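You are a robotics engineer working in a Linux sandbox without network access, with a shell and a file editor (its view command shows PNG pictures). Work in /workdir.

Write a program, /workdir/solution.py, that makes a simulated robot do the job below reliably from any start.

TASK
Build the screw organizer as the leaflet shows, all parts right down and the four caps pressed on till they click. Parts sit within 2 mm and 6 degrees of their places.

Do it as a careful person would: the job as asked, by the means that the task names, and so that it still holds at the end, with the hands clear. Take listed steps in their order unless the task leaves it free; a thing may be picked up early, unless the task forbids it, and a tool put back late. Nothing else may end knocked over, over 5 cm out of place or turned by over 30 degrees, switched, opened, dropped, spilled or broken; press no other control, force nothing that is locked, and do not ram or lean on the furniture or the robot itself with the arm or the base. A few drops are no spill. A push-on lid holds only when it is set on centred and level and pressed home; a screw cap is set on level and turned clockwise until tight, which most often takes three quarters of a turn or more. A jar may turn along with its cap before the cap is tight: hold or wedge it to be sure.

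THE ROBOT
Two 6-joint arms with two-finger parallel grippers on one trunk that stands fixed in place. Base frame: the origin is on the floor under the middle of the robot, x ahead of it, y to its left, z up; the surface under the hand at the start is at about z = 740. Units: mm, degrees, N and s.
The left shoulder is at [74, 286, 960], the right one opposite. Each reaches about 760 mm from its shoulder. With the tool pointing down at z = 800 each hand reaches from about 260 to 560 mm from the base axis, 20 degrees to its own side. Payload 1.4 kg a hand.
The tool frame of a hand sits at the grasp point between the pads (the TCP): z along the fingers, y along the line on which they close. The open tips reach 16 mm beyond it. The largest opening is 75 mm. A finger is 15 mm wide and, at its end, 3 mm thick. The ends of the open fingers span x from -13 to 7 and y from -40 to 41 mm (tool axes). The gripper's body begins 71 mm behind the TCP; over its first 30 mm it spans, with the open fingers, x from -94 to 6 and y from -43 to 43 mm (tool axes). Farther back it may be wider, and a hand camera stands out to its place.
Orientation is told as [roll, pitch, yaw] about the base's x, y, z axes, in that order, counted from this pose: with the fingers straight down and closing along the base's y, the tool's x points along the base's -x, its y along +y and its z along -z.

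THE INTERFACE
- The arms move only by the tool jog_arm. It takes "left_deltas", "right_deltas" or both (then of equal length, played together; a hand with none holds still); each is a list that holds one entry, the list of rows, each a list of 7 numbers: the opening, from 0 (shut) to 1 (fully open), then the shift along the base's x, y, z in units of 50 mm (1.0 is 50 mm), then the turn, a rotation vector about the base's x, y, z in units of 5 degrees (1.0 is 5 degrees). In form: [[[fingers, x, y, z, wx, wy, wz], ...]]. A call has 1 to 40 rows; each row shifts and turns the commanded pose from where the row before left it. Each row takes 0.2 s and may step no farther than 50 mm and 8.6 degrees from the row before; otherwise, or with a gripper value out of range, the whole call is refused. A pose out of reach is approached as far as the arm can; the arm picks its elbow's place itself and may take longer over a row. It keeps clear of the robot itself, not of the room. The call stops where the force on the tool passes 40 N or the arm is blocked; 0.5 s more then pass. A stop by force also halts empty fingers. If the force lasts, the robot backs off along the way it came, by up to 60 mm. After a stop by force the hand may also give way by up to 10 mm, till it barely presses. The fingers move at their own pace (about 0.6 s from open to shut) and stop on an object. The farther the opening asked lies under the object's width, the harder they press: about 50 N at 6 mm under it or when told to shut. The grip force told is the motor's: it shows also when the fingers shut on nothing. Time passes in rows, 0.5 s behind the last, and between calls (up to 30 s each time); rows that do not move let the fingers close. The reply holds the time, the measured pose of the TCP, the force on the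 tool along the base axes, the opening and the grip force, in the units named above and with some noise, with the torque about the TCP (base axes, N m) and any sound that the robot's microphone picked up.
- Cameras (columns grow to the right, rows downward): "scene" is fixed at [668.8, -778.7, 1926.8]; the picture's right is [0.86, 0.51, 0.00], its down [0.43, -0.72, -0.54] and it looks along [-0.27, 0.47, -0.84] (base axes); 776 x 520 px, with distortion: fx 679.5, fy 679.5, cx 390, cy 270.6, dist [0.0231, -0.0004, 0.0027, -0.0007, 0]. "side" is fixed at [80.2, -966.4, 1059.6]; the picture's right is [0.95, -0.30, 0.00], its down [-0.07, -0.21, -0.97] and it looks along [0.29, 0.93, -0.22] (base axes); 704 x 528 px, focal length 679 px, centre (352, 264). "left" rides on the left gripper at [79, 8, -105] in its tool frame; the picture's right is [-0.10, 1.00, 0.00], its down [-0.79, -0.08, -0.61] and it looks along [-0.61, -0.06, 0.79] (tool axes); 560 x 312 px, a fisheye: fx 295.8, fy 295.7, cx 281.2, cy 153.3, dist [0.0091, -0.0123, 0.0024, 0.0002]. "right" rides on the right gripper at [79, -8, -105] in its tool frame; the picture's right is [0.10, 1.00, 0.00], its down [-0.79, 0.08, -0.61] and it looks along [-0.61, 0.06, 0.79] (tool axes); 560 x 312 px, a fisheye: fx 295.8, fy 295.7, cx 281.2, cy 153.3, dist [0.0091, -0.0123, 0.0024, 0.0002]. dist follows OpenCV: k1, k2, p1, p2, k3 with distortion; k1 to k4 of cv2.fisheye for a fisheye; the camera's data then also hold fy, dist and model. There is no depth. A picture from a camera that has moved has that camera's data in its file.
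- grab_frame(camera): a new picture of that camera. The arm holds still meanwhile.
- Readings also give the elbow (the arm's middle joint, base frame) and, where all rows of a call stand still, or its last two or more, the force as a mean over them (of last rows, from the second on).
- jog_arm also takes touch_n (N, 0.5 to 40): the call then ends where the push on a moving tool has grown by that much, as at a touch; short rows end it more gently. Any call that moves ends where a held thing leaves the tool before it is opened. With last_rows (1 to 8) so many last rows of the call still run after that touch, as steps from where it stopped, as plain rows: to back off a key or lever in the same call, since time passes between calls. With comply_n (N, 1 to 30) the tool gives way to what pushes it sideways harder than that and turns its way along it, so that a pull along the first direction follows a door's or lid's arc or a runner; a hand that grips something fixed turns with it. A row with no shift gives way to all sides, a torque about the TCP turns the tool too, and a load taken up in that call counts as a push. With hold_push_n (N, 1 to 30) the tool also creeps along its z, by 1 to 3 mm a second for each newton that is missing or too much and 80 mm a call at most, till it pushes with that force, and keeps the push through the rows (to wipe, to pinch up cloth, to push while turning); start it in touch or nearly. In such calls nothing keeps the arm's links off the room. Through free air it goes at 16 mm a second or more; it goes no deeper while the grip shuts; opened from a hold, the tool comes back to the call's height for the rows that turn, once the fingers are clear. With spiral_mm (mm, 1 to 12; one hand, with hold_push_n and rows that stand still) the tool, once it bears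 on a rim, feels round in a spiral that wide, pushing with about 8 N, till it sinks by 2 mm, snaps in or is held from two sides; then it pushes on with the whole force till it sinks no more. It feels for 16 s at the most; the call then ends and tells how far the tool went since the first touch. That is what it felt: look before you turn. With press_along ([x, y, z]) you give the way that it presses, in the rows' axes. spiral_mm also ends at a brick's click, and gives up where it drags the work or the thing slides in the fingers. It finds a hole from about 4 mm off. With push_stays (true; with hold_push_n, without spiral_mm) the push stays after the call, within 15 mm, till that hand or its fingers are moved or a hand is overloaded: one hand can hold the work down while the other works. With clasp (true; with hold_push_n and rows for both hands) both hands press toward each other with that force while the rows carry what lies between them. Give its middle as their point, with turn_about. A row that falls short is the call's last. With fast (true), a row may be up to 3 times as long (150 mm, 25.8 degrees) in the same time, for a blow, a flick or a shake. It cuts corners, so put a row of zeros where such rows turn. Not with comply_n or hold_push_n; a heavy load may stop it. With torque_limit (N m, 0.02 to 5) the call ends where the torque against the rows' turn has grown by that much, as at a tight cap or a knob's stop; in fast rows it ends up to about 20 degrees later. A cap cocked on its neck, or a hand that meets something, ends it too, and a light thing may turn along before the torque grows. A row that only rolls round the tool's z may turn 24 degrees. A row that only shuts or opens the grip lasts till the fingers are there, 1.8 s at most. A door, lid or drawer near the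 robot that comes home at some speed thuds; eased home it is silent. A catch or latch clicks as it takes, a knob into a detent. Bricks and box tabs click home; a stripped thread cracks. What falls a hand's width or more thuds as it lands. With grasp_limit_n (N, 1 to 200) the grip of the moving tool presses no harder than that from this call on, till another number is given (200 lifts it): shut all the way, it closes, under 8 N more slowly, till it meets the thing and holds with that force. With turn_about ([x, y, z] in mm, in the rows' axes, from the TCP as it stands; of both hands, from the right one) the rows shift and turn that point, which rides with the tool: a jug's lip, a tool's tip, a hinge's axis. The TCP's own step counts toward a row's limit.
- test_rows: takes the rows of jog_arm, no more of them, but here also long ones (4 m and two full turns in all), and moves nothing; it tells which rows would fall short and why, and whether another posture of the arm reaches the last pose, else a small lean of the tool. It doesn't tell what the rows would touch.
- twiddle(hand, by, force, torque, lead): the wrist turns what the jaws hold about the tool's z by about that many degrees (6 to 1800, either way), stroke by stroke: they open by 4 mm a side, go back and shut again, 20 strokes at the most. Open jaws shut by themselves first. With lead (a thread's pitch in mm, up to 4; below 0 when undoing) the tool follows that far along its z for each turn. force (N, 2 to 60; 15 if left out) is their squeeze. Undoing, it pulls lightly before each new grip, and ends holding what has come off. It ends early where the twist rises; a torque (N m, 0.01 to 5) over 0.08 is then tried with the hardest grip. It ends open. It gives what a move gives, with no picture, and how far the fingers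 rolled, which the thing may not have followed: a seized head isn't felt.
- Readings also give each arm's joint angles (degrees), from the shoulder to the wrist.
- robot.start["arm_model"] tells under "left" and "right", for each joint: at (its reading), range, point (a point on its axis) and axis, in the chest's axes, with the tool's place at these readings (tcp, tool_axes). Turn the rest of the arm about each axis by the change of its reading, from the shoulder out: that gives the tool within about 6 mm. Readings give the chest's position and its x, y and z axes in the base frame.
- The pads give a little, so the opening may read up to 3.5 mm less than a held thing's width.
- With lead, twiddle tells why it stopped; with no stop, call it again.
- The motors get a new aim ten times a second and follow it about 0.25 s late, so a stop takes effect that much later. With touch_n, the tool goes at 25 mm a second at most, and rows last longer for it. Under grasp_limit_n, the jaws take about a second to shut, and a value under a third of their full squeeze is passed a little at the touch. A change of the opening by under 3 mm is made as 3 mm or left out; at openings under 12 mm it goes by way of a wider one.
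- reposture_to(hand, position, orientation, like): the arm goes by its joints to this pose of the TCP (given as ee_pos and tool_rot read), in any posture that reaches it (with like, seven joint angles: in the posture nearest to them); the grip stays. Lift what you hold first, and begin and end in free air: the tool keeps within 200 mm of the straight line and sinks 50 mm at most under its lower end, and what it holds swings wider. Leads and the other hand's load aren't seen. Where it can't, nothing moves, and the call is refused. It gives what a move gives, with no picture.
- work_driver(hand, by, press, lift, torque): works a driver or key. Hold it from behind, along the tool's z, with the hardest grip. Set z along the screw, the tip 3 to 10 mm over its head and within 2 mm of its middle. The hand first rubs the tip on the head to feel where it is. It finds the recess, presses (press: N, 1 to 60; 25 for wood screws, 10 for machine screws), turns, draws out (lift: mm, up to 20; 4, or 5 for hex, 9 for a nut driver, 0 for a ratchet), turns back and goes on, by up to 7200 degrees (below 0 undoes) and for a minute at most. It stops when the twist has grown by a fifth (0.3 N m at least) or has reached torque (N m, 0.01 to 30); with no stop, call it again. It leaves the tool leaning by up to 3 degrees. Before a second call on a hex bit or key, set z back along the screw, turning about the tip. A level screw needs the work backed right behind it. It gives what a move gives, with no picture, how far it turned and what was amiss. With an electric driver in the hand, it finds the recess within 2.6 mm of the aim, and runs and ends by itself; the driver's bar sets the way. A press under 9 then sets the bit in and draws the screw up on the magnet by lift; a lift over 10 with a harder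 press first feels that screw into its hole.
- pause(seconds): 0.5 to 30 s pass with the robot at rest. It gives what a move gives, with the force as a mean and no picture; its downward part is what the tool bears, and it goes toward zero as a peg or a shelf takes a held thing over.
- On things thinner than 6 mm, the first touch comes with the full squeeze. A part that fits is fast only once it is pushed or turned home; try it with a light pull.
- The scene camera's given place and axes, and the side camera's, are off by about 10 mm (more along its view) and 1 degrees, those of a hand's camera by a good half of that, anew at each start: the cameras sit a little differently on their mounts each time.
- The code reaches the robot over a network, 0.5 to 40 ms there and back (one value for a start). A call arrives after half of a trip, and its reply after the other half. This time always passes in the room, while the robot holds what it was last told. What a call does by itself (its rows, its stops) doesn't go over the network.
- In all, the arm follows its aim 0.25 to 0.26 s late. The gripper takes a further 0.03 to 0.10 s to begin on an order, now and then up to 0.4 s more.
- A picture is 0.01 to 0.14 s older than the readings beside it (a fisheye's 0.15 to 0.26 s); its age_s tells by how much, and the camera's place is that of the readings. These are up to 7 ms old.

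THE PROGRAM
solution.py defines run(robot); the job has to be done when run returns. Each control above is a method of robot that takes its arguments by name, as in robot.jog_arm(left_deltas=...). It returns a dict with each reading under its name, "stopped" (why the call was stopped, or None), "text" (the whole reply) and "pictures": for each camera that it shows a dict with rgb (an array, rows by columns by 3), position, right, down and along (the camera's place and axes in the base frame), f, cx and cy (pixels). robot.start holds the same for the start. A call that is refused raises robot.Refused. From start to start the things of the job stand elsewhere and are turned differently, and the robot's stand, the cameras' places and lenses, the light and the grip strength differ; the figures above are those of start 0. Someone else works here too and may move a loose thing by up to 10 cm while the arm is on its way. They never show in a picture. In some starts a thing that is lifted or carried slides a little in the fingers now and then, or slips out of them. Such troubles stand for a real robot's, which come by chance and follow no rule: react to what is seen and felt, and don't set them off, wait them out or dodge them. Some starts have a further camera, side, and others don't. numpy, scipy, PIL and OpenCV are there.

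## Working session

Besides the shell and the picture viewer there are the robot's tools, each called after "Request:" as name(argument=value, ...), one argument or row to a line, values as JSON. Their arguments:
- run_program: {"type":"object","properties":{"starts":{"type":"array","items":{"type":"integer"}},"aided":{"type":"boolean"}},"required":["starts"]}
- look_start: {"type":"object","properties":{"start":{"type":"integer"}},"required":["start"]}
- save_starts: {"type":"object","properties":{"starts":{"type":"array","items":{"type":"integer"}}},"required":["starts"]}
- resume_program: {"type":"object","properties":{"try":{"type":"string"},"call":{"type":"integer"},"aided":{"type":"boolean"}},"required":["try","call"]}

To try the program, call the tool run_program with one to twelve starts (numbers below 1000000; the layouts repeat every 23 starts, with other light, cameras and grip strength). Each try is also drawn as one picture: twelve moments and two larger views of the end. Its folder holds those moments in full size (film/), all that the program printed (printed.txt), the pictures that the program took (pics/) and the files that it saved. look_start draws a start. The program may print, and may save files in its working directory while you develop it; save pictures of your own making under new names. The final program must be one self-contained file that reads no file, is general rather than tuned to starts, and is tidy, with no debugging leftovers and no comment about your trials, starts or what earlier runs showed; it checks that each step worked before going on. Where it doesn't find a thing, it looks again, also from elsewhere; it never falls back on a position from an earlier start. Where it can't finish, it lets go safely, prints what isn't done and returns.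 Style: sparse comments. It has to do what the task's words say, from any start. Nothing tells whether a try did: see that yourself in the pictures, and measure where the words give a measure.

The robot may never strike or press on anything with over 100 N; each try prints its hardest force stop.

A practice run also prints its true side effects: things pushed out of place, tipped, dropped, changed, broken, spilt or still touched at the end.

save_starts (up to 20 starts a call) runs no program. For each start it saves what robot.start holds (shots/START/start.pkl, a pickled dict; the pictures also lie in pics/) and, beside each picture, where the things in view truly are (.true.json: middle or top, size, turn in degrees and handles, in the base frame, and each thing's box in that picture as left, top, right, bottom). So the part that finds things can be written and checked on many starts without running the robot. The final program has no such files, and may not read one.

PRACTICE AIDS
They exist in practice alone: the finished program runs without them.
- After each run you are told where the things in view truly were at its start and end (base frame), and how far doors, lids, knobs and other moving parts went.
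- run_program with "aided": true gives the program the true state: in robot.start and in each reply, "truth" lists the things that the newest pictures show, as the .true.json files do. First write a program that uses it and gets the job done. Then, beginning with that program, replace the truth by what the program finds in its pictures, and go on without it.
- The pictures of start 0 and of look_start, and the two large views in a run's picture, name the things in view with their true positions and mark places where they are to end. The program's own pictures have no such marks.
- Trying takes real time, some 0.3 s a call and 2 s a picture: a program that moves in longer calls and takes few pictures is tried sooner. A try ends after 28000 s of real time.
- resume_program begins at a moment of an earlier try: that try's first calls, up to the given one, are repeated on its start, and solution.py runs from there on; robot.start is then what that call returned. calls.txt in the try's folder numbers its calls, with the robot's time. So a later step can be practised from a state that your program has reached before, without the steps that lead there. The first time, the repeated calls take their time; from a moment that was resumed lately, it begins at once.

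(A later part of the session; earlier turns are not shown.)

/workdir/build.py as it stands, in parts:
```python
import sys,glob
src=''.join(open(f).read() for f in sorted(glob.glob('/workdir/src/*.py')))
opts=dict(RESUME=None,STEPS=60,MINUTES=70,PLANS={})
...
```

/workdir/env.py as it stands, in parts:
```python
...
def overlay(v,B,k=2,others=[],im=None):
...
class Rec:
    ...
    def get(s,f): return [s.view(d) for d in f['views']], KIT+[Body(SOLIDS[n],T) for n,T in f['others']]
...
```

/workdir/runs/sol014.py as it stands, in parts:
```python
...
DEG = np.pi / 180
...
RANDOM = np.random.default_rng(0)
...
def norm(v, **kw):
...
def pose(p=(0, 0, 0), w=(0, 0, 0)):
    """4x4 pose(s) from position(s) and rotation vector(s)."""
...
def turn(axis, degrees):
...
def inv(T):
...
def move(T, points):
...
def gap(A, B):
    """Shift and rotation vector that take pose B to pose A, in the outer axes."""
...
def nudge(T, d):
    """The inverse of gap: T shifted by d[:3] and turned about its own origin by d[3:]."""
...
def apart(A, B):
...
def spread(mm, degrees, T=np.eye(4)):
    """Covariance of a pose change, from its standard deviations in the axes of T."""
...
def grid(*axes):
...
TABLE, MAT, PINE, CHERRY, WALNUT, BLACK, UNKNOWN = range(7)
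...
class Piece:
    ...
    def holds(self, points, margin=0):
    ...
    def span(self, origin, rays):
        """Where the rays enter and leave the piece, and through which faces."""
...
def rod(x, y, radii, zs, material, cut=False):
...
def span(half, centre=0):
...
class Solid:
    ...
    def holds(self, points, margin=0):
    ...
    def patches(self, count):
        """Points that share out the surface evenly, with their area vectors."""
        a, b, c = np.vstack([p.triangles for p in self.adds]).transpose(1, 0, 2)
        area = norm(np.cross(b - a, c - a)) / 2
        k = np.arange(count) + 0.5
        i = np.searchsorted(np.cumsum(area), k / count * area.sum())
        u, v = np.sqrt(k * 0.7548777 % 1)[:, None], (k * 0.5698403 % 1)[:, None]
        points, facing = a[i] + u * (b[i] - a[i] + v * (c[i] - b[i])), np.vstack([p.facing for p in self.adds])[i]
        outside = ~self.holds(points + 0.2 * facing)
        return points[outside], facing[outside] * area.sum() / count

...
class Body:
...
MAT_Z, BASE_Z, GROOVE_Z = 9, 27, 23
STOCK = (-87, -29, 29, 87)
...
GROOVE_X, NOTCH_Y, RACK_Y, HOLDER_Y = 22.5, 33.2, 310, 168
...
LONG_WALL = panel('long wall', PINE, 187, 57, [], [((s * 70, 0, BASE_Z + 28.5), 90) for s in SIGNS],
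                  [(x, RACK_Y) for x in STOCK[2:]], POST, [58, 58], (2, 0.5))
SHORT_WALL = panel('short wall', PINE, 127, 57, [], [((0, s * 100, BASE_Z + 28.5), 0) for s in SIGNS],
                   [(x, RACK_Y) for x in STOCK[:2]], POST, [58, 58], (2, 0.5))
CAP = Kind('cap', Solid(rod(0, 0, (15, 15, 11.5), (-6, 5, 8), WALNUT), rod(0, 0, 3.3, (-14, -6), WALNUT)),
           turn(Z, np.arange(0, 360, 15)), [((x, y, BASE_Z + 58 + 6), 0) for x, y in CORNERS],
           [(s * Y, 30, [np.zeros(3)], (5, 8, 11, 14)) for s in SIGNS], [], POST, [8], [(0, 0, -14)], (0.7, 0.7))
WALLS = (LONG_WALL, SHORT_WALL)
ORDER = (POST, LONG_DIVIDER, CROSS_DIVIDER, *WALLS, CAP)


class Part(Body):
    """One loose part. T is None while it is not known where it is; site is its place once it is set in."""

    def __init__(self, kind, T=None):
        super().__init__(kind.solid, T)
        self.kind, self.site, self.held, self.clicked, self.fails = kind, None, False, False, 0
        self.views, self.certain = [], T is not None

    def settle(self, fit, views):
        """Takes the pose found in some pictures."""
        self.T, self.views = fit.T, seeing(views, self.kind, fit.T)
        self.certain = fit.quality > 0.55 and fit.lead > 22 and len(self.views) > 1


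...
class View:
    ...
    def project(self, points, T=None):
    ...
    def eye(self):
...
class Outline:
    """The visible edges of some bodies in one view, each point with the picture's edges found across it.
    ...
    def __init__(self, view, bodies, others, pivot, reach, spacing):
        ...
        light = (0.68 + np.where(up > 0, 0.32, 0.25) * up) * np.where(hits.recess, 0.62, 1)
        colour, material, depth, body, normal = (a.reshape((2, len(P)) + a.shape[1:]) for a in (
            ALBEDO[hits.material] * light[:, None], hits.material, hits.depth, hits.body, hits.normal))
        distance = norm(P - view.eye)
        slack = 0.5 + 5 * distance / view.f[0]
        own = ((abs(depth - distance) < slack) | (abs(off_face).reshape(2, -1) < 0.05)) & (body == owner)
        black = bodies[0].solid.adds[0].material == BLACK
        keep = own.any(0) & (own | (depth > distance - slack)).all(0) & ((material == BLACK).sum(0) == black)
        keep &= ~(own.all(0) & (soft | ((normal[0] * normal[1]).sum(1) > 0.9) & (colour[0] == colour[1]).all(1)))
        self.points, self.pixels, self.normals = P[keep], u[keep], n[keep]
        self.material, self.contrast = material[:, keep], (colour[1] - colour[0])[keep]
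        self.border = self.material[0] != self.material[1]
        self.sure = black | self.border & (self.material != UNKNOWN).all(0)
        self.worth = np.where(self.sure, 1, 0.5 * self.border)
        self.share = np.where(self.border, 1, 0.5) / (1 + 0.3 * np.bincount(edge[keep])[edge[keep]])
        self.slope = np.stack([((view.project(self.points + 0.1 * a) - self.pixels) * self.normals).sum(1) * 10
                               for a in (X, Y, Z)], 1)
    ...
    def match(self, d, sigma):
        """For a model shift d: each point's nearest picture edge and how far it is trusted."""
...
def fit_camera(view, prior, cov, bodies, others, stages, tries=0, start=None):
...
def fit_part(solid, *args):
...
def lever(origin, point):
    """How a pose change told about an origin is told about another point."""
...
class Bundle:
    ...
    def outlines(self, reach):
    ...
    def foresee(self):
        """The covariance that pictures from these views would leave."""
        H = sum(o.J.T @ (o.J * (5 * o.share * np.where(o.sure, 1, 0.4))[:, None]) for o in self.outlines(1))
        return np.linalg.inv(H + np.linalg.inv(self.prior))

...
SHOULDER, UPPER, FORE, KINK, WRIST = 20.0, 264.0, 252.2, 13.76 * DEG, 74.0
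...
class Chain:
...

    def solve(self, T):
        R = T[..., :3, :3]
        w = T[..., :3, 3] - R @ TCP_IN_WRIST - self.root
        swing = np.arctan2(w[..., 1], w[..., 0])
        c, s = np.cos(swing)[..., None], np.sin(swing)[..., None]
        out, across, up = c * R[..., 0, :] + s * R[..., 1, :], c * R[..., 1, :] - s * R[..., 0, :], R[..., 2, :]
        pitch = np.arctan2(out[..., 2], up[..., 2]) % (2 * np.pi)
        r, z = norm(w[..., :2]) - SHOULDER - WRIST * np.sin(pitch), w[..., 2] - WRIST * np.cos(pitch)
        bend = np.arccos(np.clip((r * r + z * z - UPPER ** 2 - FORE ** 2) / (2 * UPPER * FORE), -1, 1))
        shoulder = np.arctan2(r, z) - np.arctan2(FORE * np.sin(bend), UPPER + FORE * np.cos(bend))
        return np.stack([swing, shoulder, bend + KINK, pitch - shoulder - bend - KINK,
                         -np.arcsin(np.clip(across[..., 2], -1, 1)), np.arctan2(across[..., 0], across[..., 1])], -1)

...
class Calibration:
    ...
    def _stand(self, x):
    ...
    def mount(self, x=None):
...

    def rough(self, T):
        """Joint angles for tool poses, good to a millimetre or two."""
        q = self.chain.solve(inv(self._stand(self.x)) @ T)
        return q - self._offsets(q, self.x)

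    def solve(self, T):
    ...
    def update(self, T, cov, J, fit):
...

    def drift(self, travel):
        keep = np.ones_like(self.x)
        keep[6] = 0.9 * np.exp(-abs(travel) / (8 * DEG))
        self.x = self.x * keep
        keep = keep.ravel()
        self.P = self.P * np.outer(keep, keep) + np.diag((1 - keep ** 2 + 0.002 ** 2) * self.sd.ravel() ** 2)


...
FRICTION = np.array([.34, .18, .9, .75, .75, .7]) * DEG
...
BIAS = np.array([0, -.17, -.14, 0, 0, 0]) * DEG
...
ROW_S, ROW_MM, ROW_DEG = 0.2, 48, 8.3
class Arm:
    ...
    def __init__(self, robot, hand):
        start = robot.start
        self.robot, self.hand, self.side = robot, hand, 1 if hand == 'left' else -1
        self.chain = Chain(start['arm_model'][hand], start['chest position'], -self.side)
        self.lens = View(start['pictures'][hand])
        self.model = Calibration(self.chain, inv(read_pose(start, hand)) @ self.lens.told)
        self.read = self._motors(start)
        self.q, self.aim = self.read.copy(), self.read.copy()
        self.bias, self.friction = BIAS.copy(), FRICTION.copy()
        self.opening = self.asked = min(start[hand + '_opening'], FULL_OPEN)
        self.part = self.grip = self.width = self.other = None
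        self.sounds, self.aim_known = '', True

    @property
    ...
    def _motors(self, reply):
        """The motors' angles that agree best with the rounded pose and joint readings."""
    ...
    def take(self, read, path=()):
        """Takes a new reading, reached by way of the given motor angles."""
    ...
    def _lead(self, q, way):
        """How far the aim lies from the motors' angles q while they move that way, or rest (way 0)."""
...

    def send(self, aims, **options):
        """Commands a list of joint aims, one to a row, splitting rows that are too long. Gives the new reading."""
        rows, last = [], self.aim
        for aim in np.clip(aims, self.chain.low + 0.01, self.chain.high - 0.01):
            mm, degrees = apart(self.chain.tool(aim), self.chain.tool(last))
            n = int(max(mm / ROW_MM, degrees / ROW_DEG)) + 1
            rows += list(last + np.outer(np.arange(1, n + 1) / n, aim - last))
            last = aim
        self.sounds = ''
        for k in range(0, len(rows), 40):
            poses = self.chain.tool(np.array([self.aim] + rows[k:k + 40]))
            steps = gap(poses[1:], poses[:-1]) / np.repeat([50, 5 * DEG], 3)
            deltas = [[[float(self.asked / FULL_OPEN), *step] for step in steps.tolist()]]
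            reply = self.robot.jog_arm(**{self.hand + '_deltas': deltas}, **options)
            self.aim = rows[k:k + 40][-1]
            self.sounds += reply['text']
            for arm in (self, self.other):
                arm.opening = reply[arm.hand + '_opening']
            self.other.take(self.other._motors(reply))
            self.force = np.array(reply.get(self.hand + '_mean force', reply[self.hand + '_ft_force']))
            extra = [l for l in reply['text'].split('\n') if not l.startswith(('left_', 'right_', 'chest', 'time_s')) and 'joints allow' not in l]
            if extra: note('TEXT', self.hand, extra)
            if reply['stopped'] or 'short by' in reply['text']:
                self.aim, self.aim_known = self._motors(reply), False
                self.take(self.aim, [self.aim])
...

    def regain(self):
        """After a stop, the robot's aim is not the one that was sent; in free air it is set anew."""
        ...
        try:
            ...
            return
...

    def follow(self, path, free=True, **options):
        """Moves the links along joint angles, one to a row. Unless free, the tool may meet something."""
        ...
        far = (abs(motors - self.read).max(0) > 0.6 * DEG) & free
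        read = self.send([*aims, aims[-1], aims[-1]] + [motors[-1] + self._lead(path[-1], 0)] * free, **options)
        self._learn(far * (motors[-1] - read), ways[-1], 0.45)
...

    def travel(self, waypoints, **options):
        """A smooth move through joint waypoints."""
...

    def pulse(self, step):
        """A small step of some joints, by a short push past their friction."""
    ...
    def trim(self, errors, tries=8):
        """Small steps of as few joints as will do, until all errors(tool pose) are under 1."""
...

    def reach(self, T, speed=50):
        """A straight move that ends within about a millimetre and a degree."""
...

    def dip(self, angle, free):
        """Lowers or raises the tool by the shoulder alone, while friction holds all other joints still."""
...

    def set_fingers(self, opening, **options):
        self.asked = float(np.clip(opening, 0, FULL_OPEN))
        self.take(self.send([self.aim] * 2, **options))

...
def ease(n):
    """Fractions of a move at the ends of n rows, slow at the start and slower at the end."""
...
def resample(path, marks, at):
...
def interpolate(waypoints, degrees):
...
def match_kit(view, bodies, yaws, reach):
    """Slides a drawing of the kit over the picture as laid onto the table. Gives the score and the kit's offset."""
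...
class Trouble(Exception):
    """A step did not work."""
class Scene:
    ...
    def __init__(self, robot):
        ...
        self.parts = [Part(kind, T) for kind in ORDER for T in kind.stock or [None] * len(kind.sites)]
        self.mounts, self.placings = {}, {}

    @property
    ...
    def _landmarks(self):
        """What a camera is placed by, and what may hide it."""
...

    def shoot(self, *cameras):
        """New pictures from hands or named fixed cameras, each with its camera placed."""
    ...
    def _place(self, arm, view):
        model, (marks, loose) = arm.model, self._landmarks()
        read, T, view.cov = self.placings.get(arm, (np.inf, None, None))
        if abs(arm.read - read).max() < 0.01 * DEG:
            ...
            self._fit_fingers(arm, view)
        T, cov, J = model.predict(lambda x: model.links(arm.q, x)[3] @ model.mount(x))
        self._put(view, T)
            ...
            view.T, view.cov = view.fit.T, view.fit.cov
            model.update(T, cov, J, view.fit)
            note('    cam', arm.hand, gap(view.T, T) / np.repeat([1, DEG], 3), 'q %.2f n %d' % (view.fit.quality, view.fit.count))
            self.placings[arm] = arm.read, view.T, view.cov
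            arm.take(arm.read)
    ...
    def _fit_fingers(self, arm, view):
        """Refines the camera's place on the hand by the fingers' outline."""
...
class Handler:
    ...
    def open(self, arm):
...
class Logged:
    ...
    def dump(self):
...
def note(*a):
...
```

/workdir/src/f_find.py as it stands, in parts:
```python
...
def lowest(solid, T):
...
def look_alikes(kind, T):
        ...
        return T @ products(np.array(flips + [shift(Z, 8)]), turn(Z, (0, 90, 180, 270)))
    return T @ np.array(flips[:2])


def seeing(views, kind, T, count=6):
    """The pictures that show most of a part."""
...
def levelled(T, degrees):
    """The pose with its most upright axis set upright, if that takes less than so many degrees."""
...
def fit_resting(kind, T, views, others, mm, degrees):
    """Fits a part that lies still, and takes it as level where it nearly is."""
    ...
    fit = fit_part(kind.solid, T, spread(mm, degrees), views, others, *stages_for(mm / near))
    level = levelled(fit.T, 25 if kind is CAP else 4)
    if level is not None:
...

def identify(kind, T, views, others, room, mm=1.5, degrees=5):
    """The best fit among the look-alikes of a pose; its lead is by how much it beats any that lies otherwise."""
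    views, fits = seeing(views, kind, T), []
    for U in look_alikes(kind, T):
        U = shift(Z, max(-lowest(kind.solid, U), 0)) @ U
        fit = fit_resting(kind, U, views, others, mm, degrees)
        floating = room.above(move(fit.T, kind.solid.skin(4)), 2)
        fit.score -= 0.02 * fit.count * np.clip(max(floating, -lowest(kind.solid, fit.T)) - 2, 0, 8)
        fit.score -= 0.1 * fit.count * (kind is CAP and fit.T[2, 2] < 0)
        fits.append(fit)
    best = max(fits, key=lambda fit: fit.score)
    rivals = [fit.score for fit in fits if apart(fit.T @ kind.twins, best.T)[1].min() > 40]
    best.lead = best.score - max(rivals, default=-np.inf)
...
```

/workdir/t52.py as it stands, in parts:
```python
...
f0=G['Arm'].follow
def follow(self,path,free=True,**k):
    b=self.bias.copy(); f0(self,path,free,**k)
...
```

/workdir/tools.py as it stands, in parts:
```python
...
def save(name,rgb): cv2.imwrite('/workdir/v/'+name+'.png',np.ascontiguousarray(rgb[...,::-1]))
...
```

View /workdir/v/a.png

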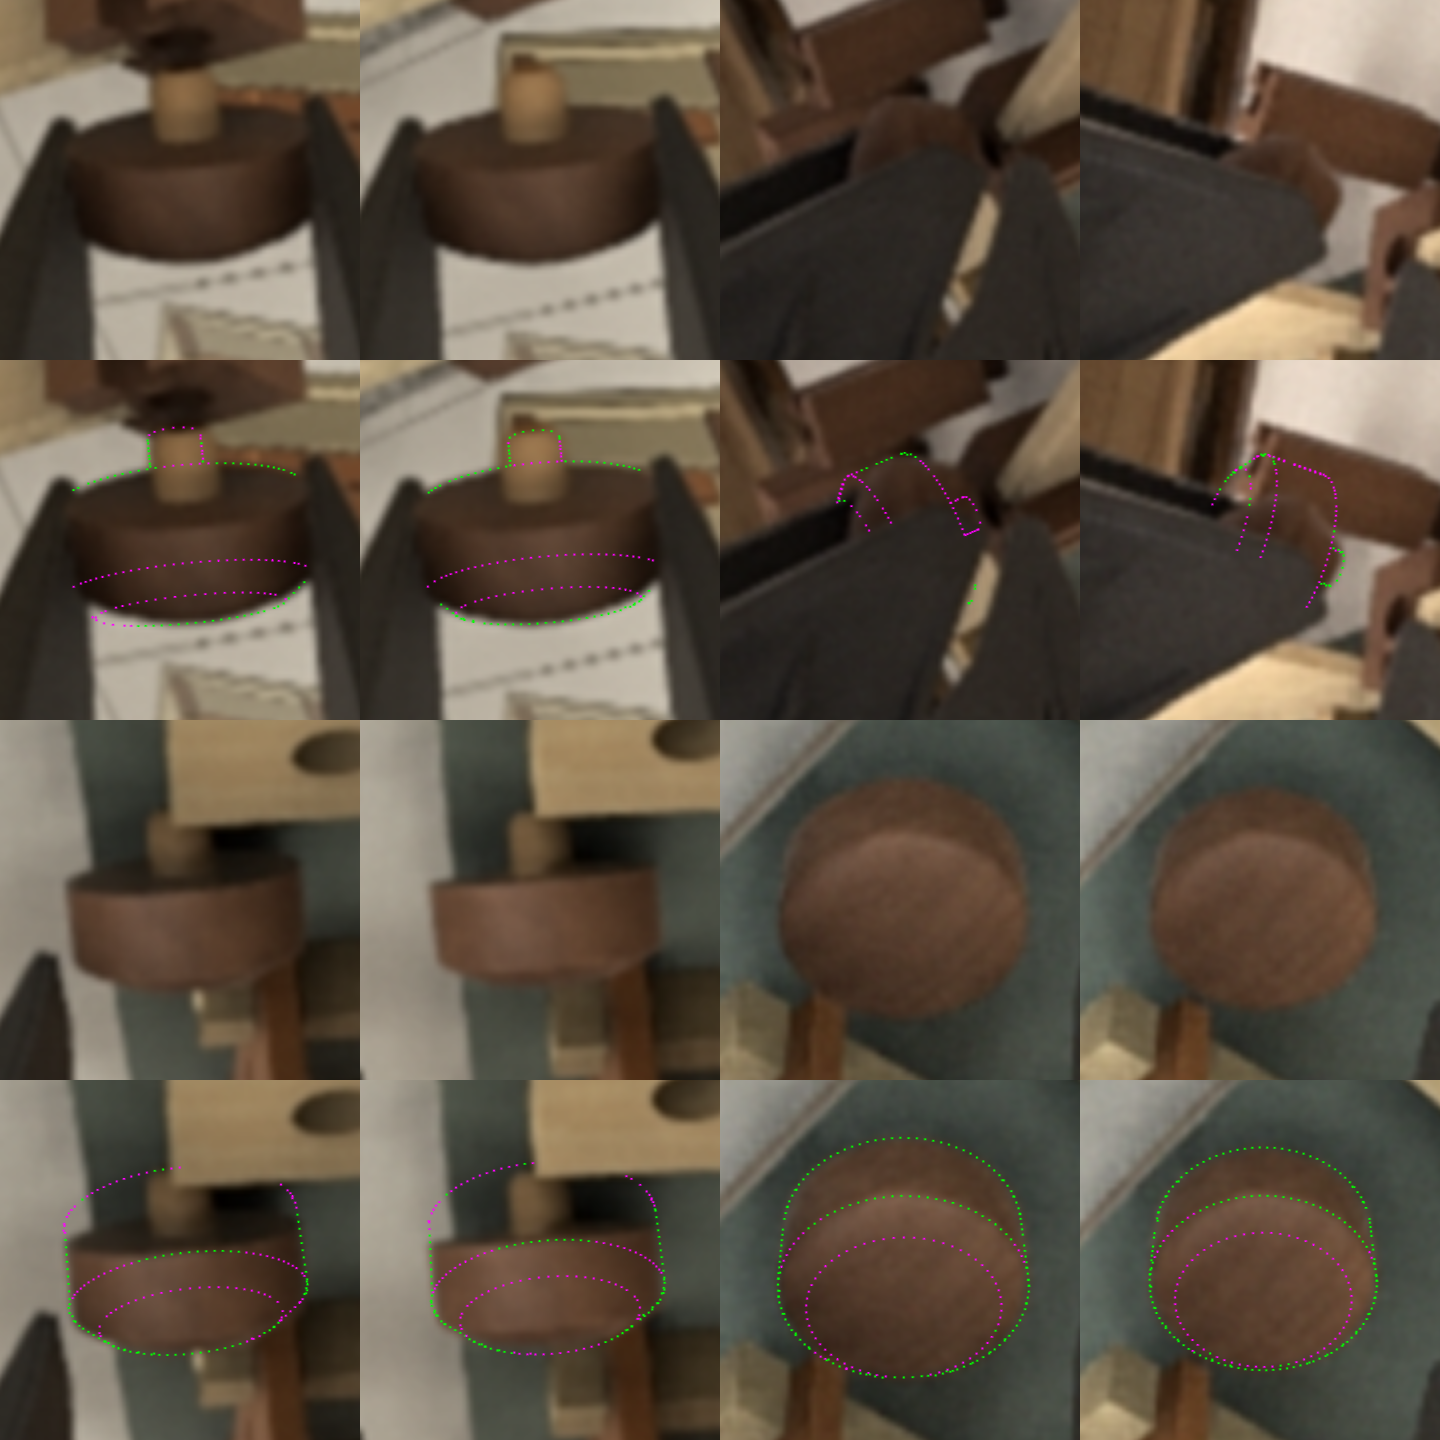

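```bash
cd /workdir && cat > t54.py <<'EOF'
from env import *
def cap(h=5,dome=3,r=3.8,L=8,R=15,tip=1.5):
    zs=(-6,h,h+dome*.55,h+dome*.9,h+dome) if dome>0 else (-6,h); rs=(R,R,R*.67,R*.32,1) if dome>0 else (R,R)
    return Solid(rod(0,0,rs,zs,WALNUT),rod(0,0,(r-tip,r,r),(-6-L,-6-L+tip,-6),PINE))
sets=[]
for run,sel in (('014_start54',[('sight',79),('sight',81)]),('014_start55',[('sight',251),('sight',253)]),('014_start51',[('sight',218),('sight',220)]),('014_start51',[('regrip',231)]),('014_start51',[('regrip',305)]),('014_start51',[('regrip',227)])):
    R=Rec(run); fs=[f for f in R.fits if f['kind']=='cap' and (f['who'],f['call']) in sel]
    views=[R.get(f)[0][0] for f in fs]; others=R.get(fs[0])[1]; T=fs[-1]['fit']
    S=cap(); best=max((fit_part(S,nudge(T,np.r_[0,0,0,RANDOM.normal(size=3)*.35*(k>0)]),spread(2,8),views,others,(8,5,3,2.5)) for k in range(14)),key=lambda f:f.score)
    print(run,sel,best.score,best.quality,np.degrees(np.arccos(best.T[2,2])),best.T[:3,3]); sets.append((views,others,best.T))
def ev(**k):
    S=cap(**k); fs=[fit_part(S,T,spread(1,3),v,o,(4,2.5,2.5)) for v,o,T in sets]
    res=[]
    for f,(v,o,T) in zip(fs,sets):
        for view in v:
            ol=Outline(view,[Body(S,f.T)],o,f.T[:3,3],2.5,1.5); t,w=ol.match(np.zeros(6),1.0); res.append(((w*t*t*ol.border).sum(),(w*ol.border).sum()))
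    res=np.sum(res,0); print(k,'rms %.3f n %.0f'%(np.sqrt(res[0]/res[1]),res[1]),np.array([f.quality for f in fs])); return fs
fs=ev()
for k,vals in dict(h=(4,6,7),dome=(0,1.5,4),r=(3.3,4.2),L=(9,10,11),R=(14.6,15.3),tip=(.7,2.5)).items():
    for x in vals: ev(**{k:x})
pickle.dump([f.T for f in fs],open('/tmp/capT.pkl','wb'))
ims=[]
for f,(views,others,T) in list(zip(fs,sets))[1:5]:
    v=views[-1]; c=v.project(f.T[:3,3][None])[0].astype(int); k=4
    im=overlay(v,[Body(cap(),f.T)],k,others); x,y=np.clip(c-45,0,v.size-90)*k; ims.append(im[y:y+90*k,x:x+90*k])
save('a',np.hstack(ims))
EOF
python t54.py
```

```text
014_start54 [('sight', 79), ('sight', 81)] 108.73714867476994 0.8484087370545652 1.0170813682005533 [ -98.21 -215.82   21.16]
014_start55 [('sight', 251), ('sight', 253)] 97.71716467896097 0.8335970381283524 1.4200903521151182 [  29.65 -167.96   23.54]
014_start51 [('sight', 218), ('sight', 220)] 41.89555167207521 0.5047645959899459 33.25944328668394 [-104.19 -204.7    21.41]
014_start51 [('regrip', 231)] 44.290070608126285 0.6956426986939401 34.89993307929676 [ 74.66 100.19 112.53]
014_start51 [('regrip', 305)] 39.43069173281256 0.622830197989467 29.86336528359642 [ 72.67  98.74 102.1 ]
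014_start51 [('regrip', 227)] 32.9481890509243 0.6942194825134481 33.35778565936153 [-101.76 -203.61   41.21]
{} rms 0.518 n 804 [0.85 0.83 0.5  0.69 0.62 0.66]
{'h': 4} rms 0.547 n 833 [0.84 0.85 0.45 0.66 0.62 0.58]
{'h': 6} rms 0.576 n 805 [0.83 0.83 0.49 0.69 0.62 0.63]
{'h': 7} rms 0.634 n 733 [0.82 0.83 0.46 0.58 0.52 0.56]
{'dome': 0} rms 0.507 n 776 [0.85 0.83 0.47 0.7  0.62 0.67]
{'dome': 1.5} rms 0.525 n 787 [0.85 0.83 0.46 0.7  0.62 0.66]
{'dome': 4} rms 0.504 n 832 [0.85 0.83 0.53 0.7  0.62 0.67]
{'r': 3.3} rms 0.542 n 777 [0.85 0.83 0.53 0.65 0.56 0.66]
{'r': 4.2} rms 0.514 n 792 [0.85 0.83 0.48 0.69 0.6  0.65]
{'L': 9} rms 0.559 n 818 [0.85 0.83 0.48 0.74 0.63 0.64]
{'L': 10} rms 0.530 n 787 [0.85 0.83 0.48 0.71 0.62 0.52]
{'L': 11} rms 0.531 n 804 [0.85 0.83 0.47 0.68 0.6  0.51]
{'R': 14.6} rms 0.523 n 867 [0.84 0.84 0.48 0.71 0.62 0.65]
{'R': 15.3} rms 0.540 n 781 [0.84 0.82 0.5  0.69 0.62 0.66]
{'tip': 0.7} rms 0.517 n 803 [0.85 0.83 0.5  0.7  0.65 0.66]
{'tip': 2.5} rms 0.560 n 834 [0.85 0.83 0.5  0.69 0.7  0.65]
```

View /workdir/v/a.png

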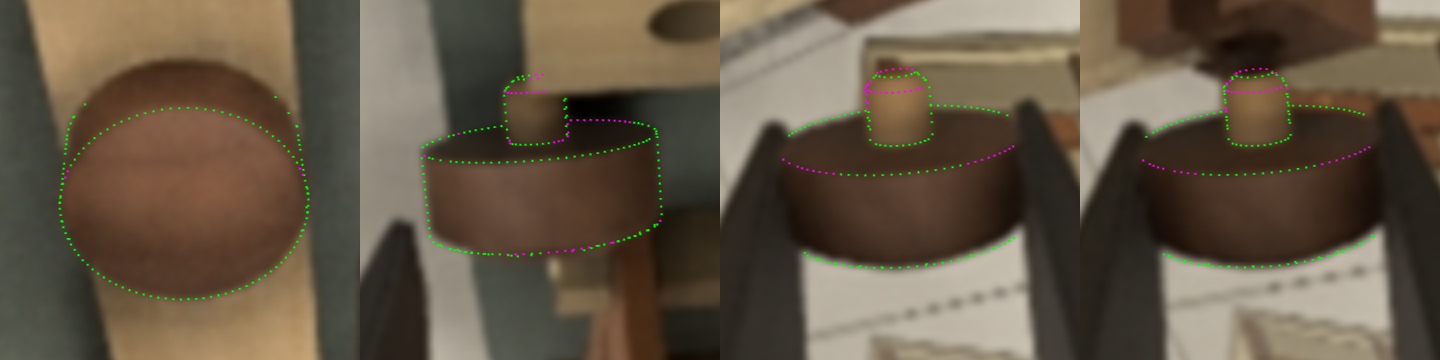

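```bash
cd /workdir && cp -r src old/src_ctx6 && cat > edit.py <<'EOF'
def sub(name,old,new,count=1):
    p='/workdir/src/'+name+'.py'; s=open(p).read()
    assert s.count(old)>=1,(name,old[:70],'missing'); assert count!=1 or s.count(old)==1,(name,old[:70],s.count(old))
    open(p,'w').write(s.replace(old,new))
def between(name,a,b,new):
    p='/workdir/src/'+name+'.py'; s=open(p).read()
    assert s.count(a)==1,(name,a,s.count(a)); i=s.index(a); j=s.index(b,i+len(a)) if b else len(s)
    open(p,'w').write(s[:i]+new+s[j:])
EOF
python - <<'EOF'
from edit import *
# models
sub('b_models',"Solid(rod(0, 0, (15, 15, 11.5), (-6, 5, 8), WALNUT), rod(0, 0, 3.3, (-14, -6), WALNUT)),",
 "Solid(rod(0, 0, (14.9, 14.9, 10, 3), (-6, 5, 6.7, 8), WALNUT),\n                        rod(0, 0, (2.6, 3.8, 3.8), (-14, -12.6, -6), PINE)),")
sub('b_models',"WALLS = (LONG_WALL, SHORT_WALL)\n","CAP_HOLDER = [pose([x, -HOLDER_Y, 25]) for x in STOCK]\nCAP_TIPPED = 34\nWALLS = (LONG_WALL, SHORT_WALL)\n")
between('b_models',"class Part(Body):","    def settle",'''class Part(Body):
    """One loose part. T is None while it is not known where it is.

    site is the place that it was let go in, and home tells that it was seen right down in it.
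    """

    def __init__(self, kind, T=None):
        super().__init__(kind.solid, T)
        self.kind, self.site, self.fails = kind, None, 0
        self.held = self.clicked = self.home = False
        self.views, self.certain = [], T is not None

''')
sub('a_geom',"""        a, b, c = np.vstack([p.triangles for p in self.adds]).transpose(1, 0, 2)
""","""        pieces = [p for p in self.adds if p.material == self.adds[0].material]
        a, b, c = np.vstack([p.triangles for p in pieces]).transpose(1, 0, 2)
""")
sub('a_geom',"np.vstack([p.facing for p in self.adds])[i]","np.vstack([p.facing for p in pieces])[i]")
sub('a_geom','"""Points that share out the surface evenly, with their area vectors."""','"""Points that share out the main material\'s surface evenly, with their area vectors."""')
# vision
sub('c_vision',"keep &= ~(own.all(0) & (soft | ((normal[0] * normal[1]).sum(1) > 0.9) & (colour[0] == colour[1]).all(1)))",
 "alike = (material[0] == material[1]) & (soft | ((normal[0] * normal[1]).sum(1) > 0.7) & (norm(colour[1] - colour[0]) < 20))\n        keep &= ~(own.all(0) & alike)")
sub('c_vision',"""        H = sum(o.J.T @ (o.J * (5 * o.share * np.where(o.sure, 1, 0.4))[:, None]) for o in self.outlines(1))
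""","""        H = sum(o.J.T @ (o.J * (5 * o.share * np.where(o.sure, 1, np.minimum(norm(o.contrast) / 100, 0.4)))[:, None])
                for o in self.outlines(1))
""")
# arm
sub('d_arm',"    def solve(self, T):\n        R = T[..., :3, :3]","    def solve(self, T, least_bend=0):\n        \"\"\"Joint angles for tool poses; one that needs a straighter elbow is drawn in toward the shoulder.\"\"\"\n        R = T[..., :3, :3]")
sub('d_arm',"/ (2 * UPPER * FORE), -1, 1))","/ (2 * UPPER * FORE), -1, np.cos(least_bend)))")
sub('d_arm',"""    def rough(self, T):
        \"\"\"Joint angles for tool poses, good to a millimetre or two.\"\"\"
        q = self.chain.solve(inv(self._stand(self.x)) @ T)
""","""    def rough(self, T, least_bend=0):
        \"\"\"Joint angles for tool poses, good to a millimetre or two.\"\"\"
        q = self.chain.solve(inv(self._stand(self.x)) @ T, least_bend)
""")
sub('d_arm',"""    def drift(self, travel):""","""    def slide(self, offset):
        self.kit = self.kit @ offset
        self.P = self.P + np.diag((self.sd * np.r_[0.1, [0.02] * 5, 1][:, None]).ravel() ** 2)

    def drift(self, travel):""")
sub('d_arm',"""        self.bias, self.friction = BIAS.copy(), FRICTION.copy()
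""","""        self.bias, self.friction = self.unhindered = BIAS, FRICTION
""")
sub('d_arm',"""        self.part = self.grip = self.width = self.other = None
        self.sounds, self.aim_known = '', True
""","""        self.part = self.grip = self.planned = self.width = self.other = None
        self.clicks = self.misses = 0
""")
sub('d_arm',"        self.sounds = ''\n","")
sub('d_arm',"            self.sounds += reply['text']\n","            self.clicks += 'snap' in reply['text'] or 'click' in reply['text']\n")
sub('d_arm',"self.aim, self.aim_known = self._motors(reply), False","self.aim = self._motors(reply)")
between('d_arm',"    def regain(self):","    def follow(","")
between('d_arm',"    def travel(self","    def pulse(",'''    def travel(self, waypoints):
        """A smooth move through joint waypoints."""
        dense = interpolate([self.q, *waypoints], 1.0)
        tool = self.chain.tool(dense)
        mm, degrees = apart(tool[1:], tool[:-1])
        rows = np.r_[0, np.cumsum(np.max([mm / 40, degrees / 7.5, abs(np.diff(dense, axis=0)).max(1) / (9 * DEG)], 0))]
        self.bias, self.friction = self.unhindered
        self.follow(resample(dense, rows, ease(int(rows[-1] + 2.5)) * rows[-1]))
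        note('    travel', self.hand, (self.q - dense[-1]) / DEG, self.bias / DEG)
        if abs(self.q - dense[-1]).max() > 3 * DEG:
            raise Trouble(f'the {self.hand} arm was held up')
        self.unhindered = self.bias, self.friction

    def line(self, T, speed=50, free=True):
        """A straight move of the tool to the pose T; tells whether it got there."""
        d = gap(T, self.tool)
        n = int(max(norm(d[:3]) / speed, norm(d[3:]) / DEG / 15) / ROW_S + 2.5)
        self.bias, self.friction = self.unhindered
        self.follow(self.model.solve(nudge(self.tool, np.outer(ease(n), d))), free)
        if free: note('    line', self.hand, gap(self.tool, T)[:3])
        return apart(self.tool, T)[0] < 9

''')
between('d_arm',"    def reach(self, T","    def dip(",'''    def reach(self, T, speed=50, within=1.0):
        """A straight move that ends within so many millimetres and degrees."""
        def errors(tool):
            return gap(tool, T) / np.repeat([within, within * DEG], 3)

        arrived = apart(self.tool, T)[0] < 4 or self.line(T, speed)
        if not arrived or not self.trim(errors, 4) and apart(self.tool, T)[0] > within + 3:
            raise Trouble(f'the {self.hand} hand has met something')

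''')
sub('d_arm',"    def follow(self, path, free=True, **options):","    def follow(self, path, free=True):")
sub('d_arm',"self._lead(path[-1], 0)] * free, **options)","self._lead(path[-1], 0)] * free)")
sub('d_arm',"    def send(self, aims, **options):","    def send(self, aims):")
sub('d_arm',"deltas}, **options)","deltas})")
sub('d_arm',"def set_fingers(self, opening, **options):","def set_fingers(self, opening):")
sub('d_arm',"self.take(self.send([self.aim] * 2, **options))","self.take(self.send([self.aim] * 2))")
# scene
sub('e_scene',"        self.mounts, self.placings = {}, {}\n","        self.mounts, self.placed_at, self.slid = {}, {}, np.eye(4)\n")
sub('e_scene',"    def shoot(self, *cameras):",'''    def follow_kit(self):
        """Looks whether the kit has slid on the table, and if so tells all places anew."""
        (name, mount), (marks, loose) = next(iter(self.mounts.items())), self._landmarks()
        view, = self.shoot(name)
        L, ends = lever(np.zeros(3), view.eye), grid(span(115), span(415), [0])
        cov = L @ spread((4, 4, 0.05), (0.01, 0.01, 0.6)) @ L.T + spread(0.01, 0.001)
        fit = fit_camera(view, mount, cov, marks, loose, (6, 3, 2))
        if fit.quality < 0.55:
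            view.T = mount
            start = inv(match_kit(view, marks, range(-15, 16, 3), 110)[1]) @ mount
            fit = max(fit, fit_camera(view, start, cov * 2, marks, loose, (10, 5, 3, 2), 300), key=lambda fit: fit.score)
        d = gap(mount @ inv(fit.T), np.eye(4)) * [1, 1, 0, 0, 0, 1]
        offset = pose(d[:3], d[3:])
        note('kit', d / np.repeat([1, DEG], 3), 'q %.2f n %d' % (fit.quality, fit.count))
        if fit.quality > 0.42 and norm(move(offset, ends) - ends).max() > 2:
            note('KIT SLID')
            self.mounts = {name: inv(offset) @ T for name, T in self.mounts.items()}
            self.slid, self.placed_at = self.slid @ offset, {}
            for part in self.parts:
                if part.T is not None and lowest(part.solid, part.T) < MAT_Z / 2:
                    part.T, part.views = inv(offset) @ part.T, []
            for arm in self.arms:
                arm.model.slide(offset)
                arm.take(arm.read)

    def shoot(self, *cameras):''')
between('e_scene',"        read, T, view.cov = self.placings","        T, cov, J = model.predict",'''        moved = abs(arm.read - self.placed_at.get(arm, np.inf)).max() > 0.01 * DEG
        view.T = arm.tool @ model.mount()
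        if moved and arm.part is None:
            self._fit_fingers(arm, view)
''')
sub('e_scene',"""            model.update(T, cov, J, view.fit)
            note(""","""            if moved:
                model.update(T, cov, J, view.fit)
            note(""")
sub('e_scene',"self.placings[arm] = arm.read, view.T, view.cov","self.placed_at[arm] = arm.read")
# finder
sub('f_find',"""    return T @ np.array(flips[:2])
""","""    if kind is CAP:
        tips = np.concatenate([[np.eye(4)], turn(Z, np.arange(0, 360, 60)) @ turn(X, CAP_TIPPED), turn(X, [180])])
        return np.concatenate([[T, T @ flips[1]], pose(T[:3, 3]) @ tips])
    return T @ np.array(flips[:2])
""")
sub('f_find',"level = levelled(fit.T, 25 if kind is CAP else 4)","level = levelled(fit.T, 10 if kind is CAP else 4)")
sub('f_find',"""        fit.score -= 0.1 * fit.count * (kind is CAP and fit.T[2, 2] < 0)
""","""        inner = move(fit.T, fit_points)
        if any(body.solid.holds(move(inv(body.T), inner)).mean() > 0.25 for body in others):
            fit.score, fit.quality = -fit.count, 0
""")
sub('f_find',"""    views, fits = seeing(views, kind, T), []
""","""    views, fits, fit_points = seeing(views, kind, T), [], 0.6 * kind.solid.patches(30)[0]
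""")
sub('f_find',"apart(fit.T @ kind.twins, best.T)[1].min() > 40]","apart(fit.T @ kind.twins, best.T)[1].min() > 22]")
sub('f_find',"def identify(kind, T, views, others, room, mm=1.5, degrees=5):","def identify(kind, T, views, others, room):")
sub('f_find',"fit_resting(kind, U, views, others, mm, degrees)\n        floating","fit_resting(kind, U, views, others, 1.5, 8 if kind is CAP else 5)\n        floating")
EOF
sed -i 's/fit_points/core/g' src/f_find.py; cat t29.py t30.py | head -70; cat t41.py
```

```text
from t26 import *
res={}
for f in sys.argv[2:] or [f for f in sorted(glob.glob('runs/00[78]*'))]:
    if len(Replay(f).calls)<10: continue
    s=int(f.split('start')[1]); VERB[0]=sys.argv[1]=='v'
    scene,views=survey(f); t=time.time()
    search(scene,views,[p for p in scene.parts if p.T is None],Mover(scene).room()); t=time.time()-t
    out=[]
    for o in truth(s%23):
        if o['name'] not in('corner post','post cap'): continue
        c=np.array(o['centre'])-[*kitc(s),740]; kind=POST if o['name']=='corner post' else CAP
        P=[p for p in scene.parts if p.kind is kind and p.T is not None]
        d=[move(p.T,kind.solid.centre)-c for p in P]
        if not d or min(norm(np.array(d)))>12: out.append('MISSING'+str(c)); continue
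        k=np.argmin(norm(np.array(d))); T=P[k].T
        dy=(np.arctan2(T[1,0],T[0,0])/DEG-o['yaw']+180)%360-180
        out.append('%.1f/%d%s(%.0f)'%(norm(d[k]),np.arccos(np.clip(T[2,2],-1,1))/DEG-o['tilt'],'/%d'%dy if kind is POST and o['tilt']==0 else '',P[k].certain))
    print(s,'%.0fs'%t,' '.join(out),flush=True)
    pickle.dump(([p.T for p in scene.parts],[(a.model.x,a.model.P,a.model.kit) for a in scene.arms]),open(f'/workdir/v/found{s%23}.pkl','wb'))
from t26 import *
VERB[0]=False
rows=[]
for s,c in [a.split(':') for a in sys.argv[1:]]:
    scene,views=survey(glob.glob(f'runs/00[78]_start{s}')[-1]); c=np.array(eval(c),float)
    Ts=pickle.load(open(f'v/found{s}.pkl','rb'))[0]
    for p,T in zip(scene.parts,Ts): p.T=T
    near=[p for p in scene.parts if p.T is not None and norm(p.T[:3,3]-c)<25]
    row=[]
    for v in seeing(views,CAP,pose(c),6):
        u=v.project(c[None])[0]; r=int(48*v.f[0]/norm(v.eye-c)); k=130/r
        M=np.array([[k,0,130-k*u[0]],[0,k,130-k*u[1]]]); im=cv2.warpAffine(np.clip(v.smooth*1.3,0,255).astype(np.uint8),M,(260,260),flags=cv2.INTER_CUBIC)
        if near:
            o=Outline(v,near,scene.bodies(*near),v.eye,2,1); w=o.match(np.zeros(6),.8)[1]
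            for p,ww in zip(o.pixels@M[:,:2].T+M[:,2],w): cv2.circle(im,tuple(np.round(p).astype(int)),1,(0,255,0) if ww>.5 else (255,0,255),-1)
        row.append(im)
    rows.append(np.hstack(row+[np.zeros_like(im)]*(6-len(row))))
save('a',np.vstack(rows))
from t38 import *
for s in (map(int,sys.argv[1:]) if sys.argv[1:] else range(23)):
    sc=world(s); mv=Mover(sc); pl=Planner(sc,mv); t0=time.time(); VERB[0]=len(sys.argv)==2; out=''
    for kind in ORDER:
        sites=list(kind.sites); out+=' |'
        while True:
            parts=[p for p in sc.parts if p.kind is kind and p.site is None]
            if not parts: break
            part,site=pl.jobs(kind,parts,sites)[0]
            try:
                holds,T=pl.holds(part,site); out+=' '+''.join(h.arm.hand[0] for h in holds)
            except Trouble as e: out+=' X%s'%part.T[:2,3].round()
            part.T=part.site=site; sites=[x for x in sites if x is not site]
    print(s,out,'%.0fs'%(time.time()-t0),flush=True)
```

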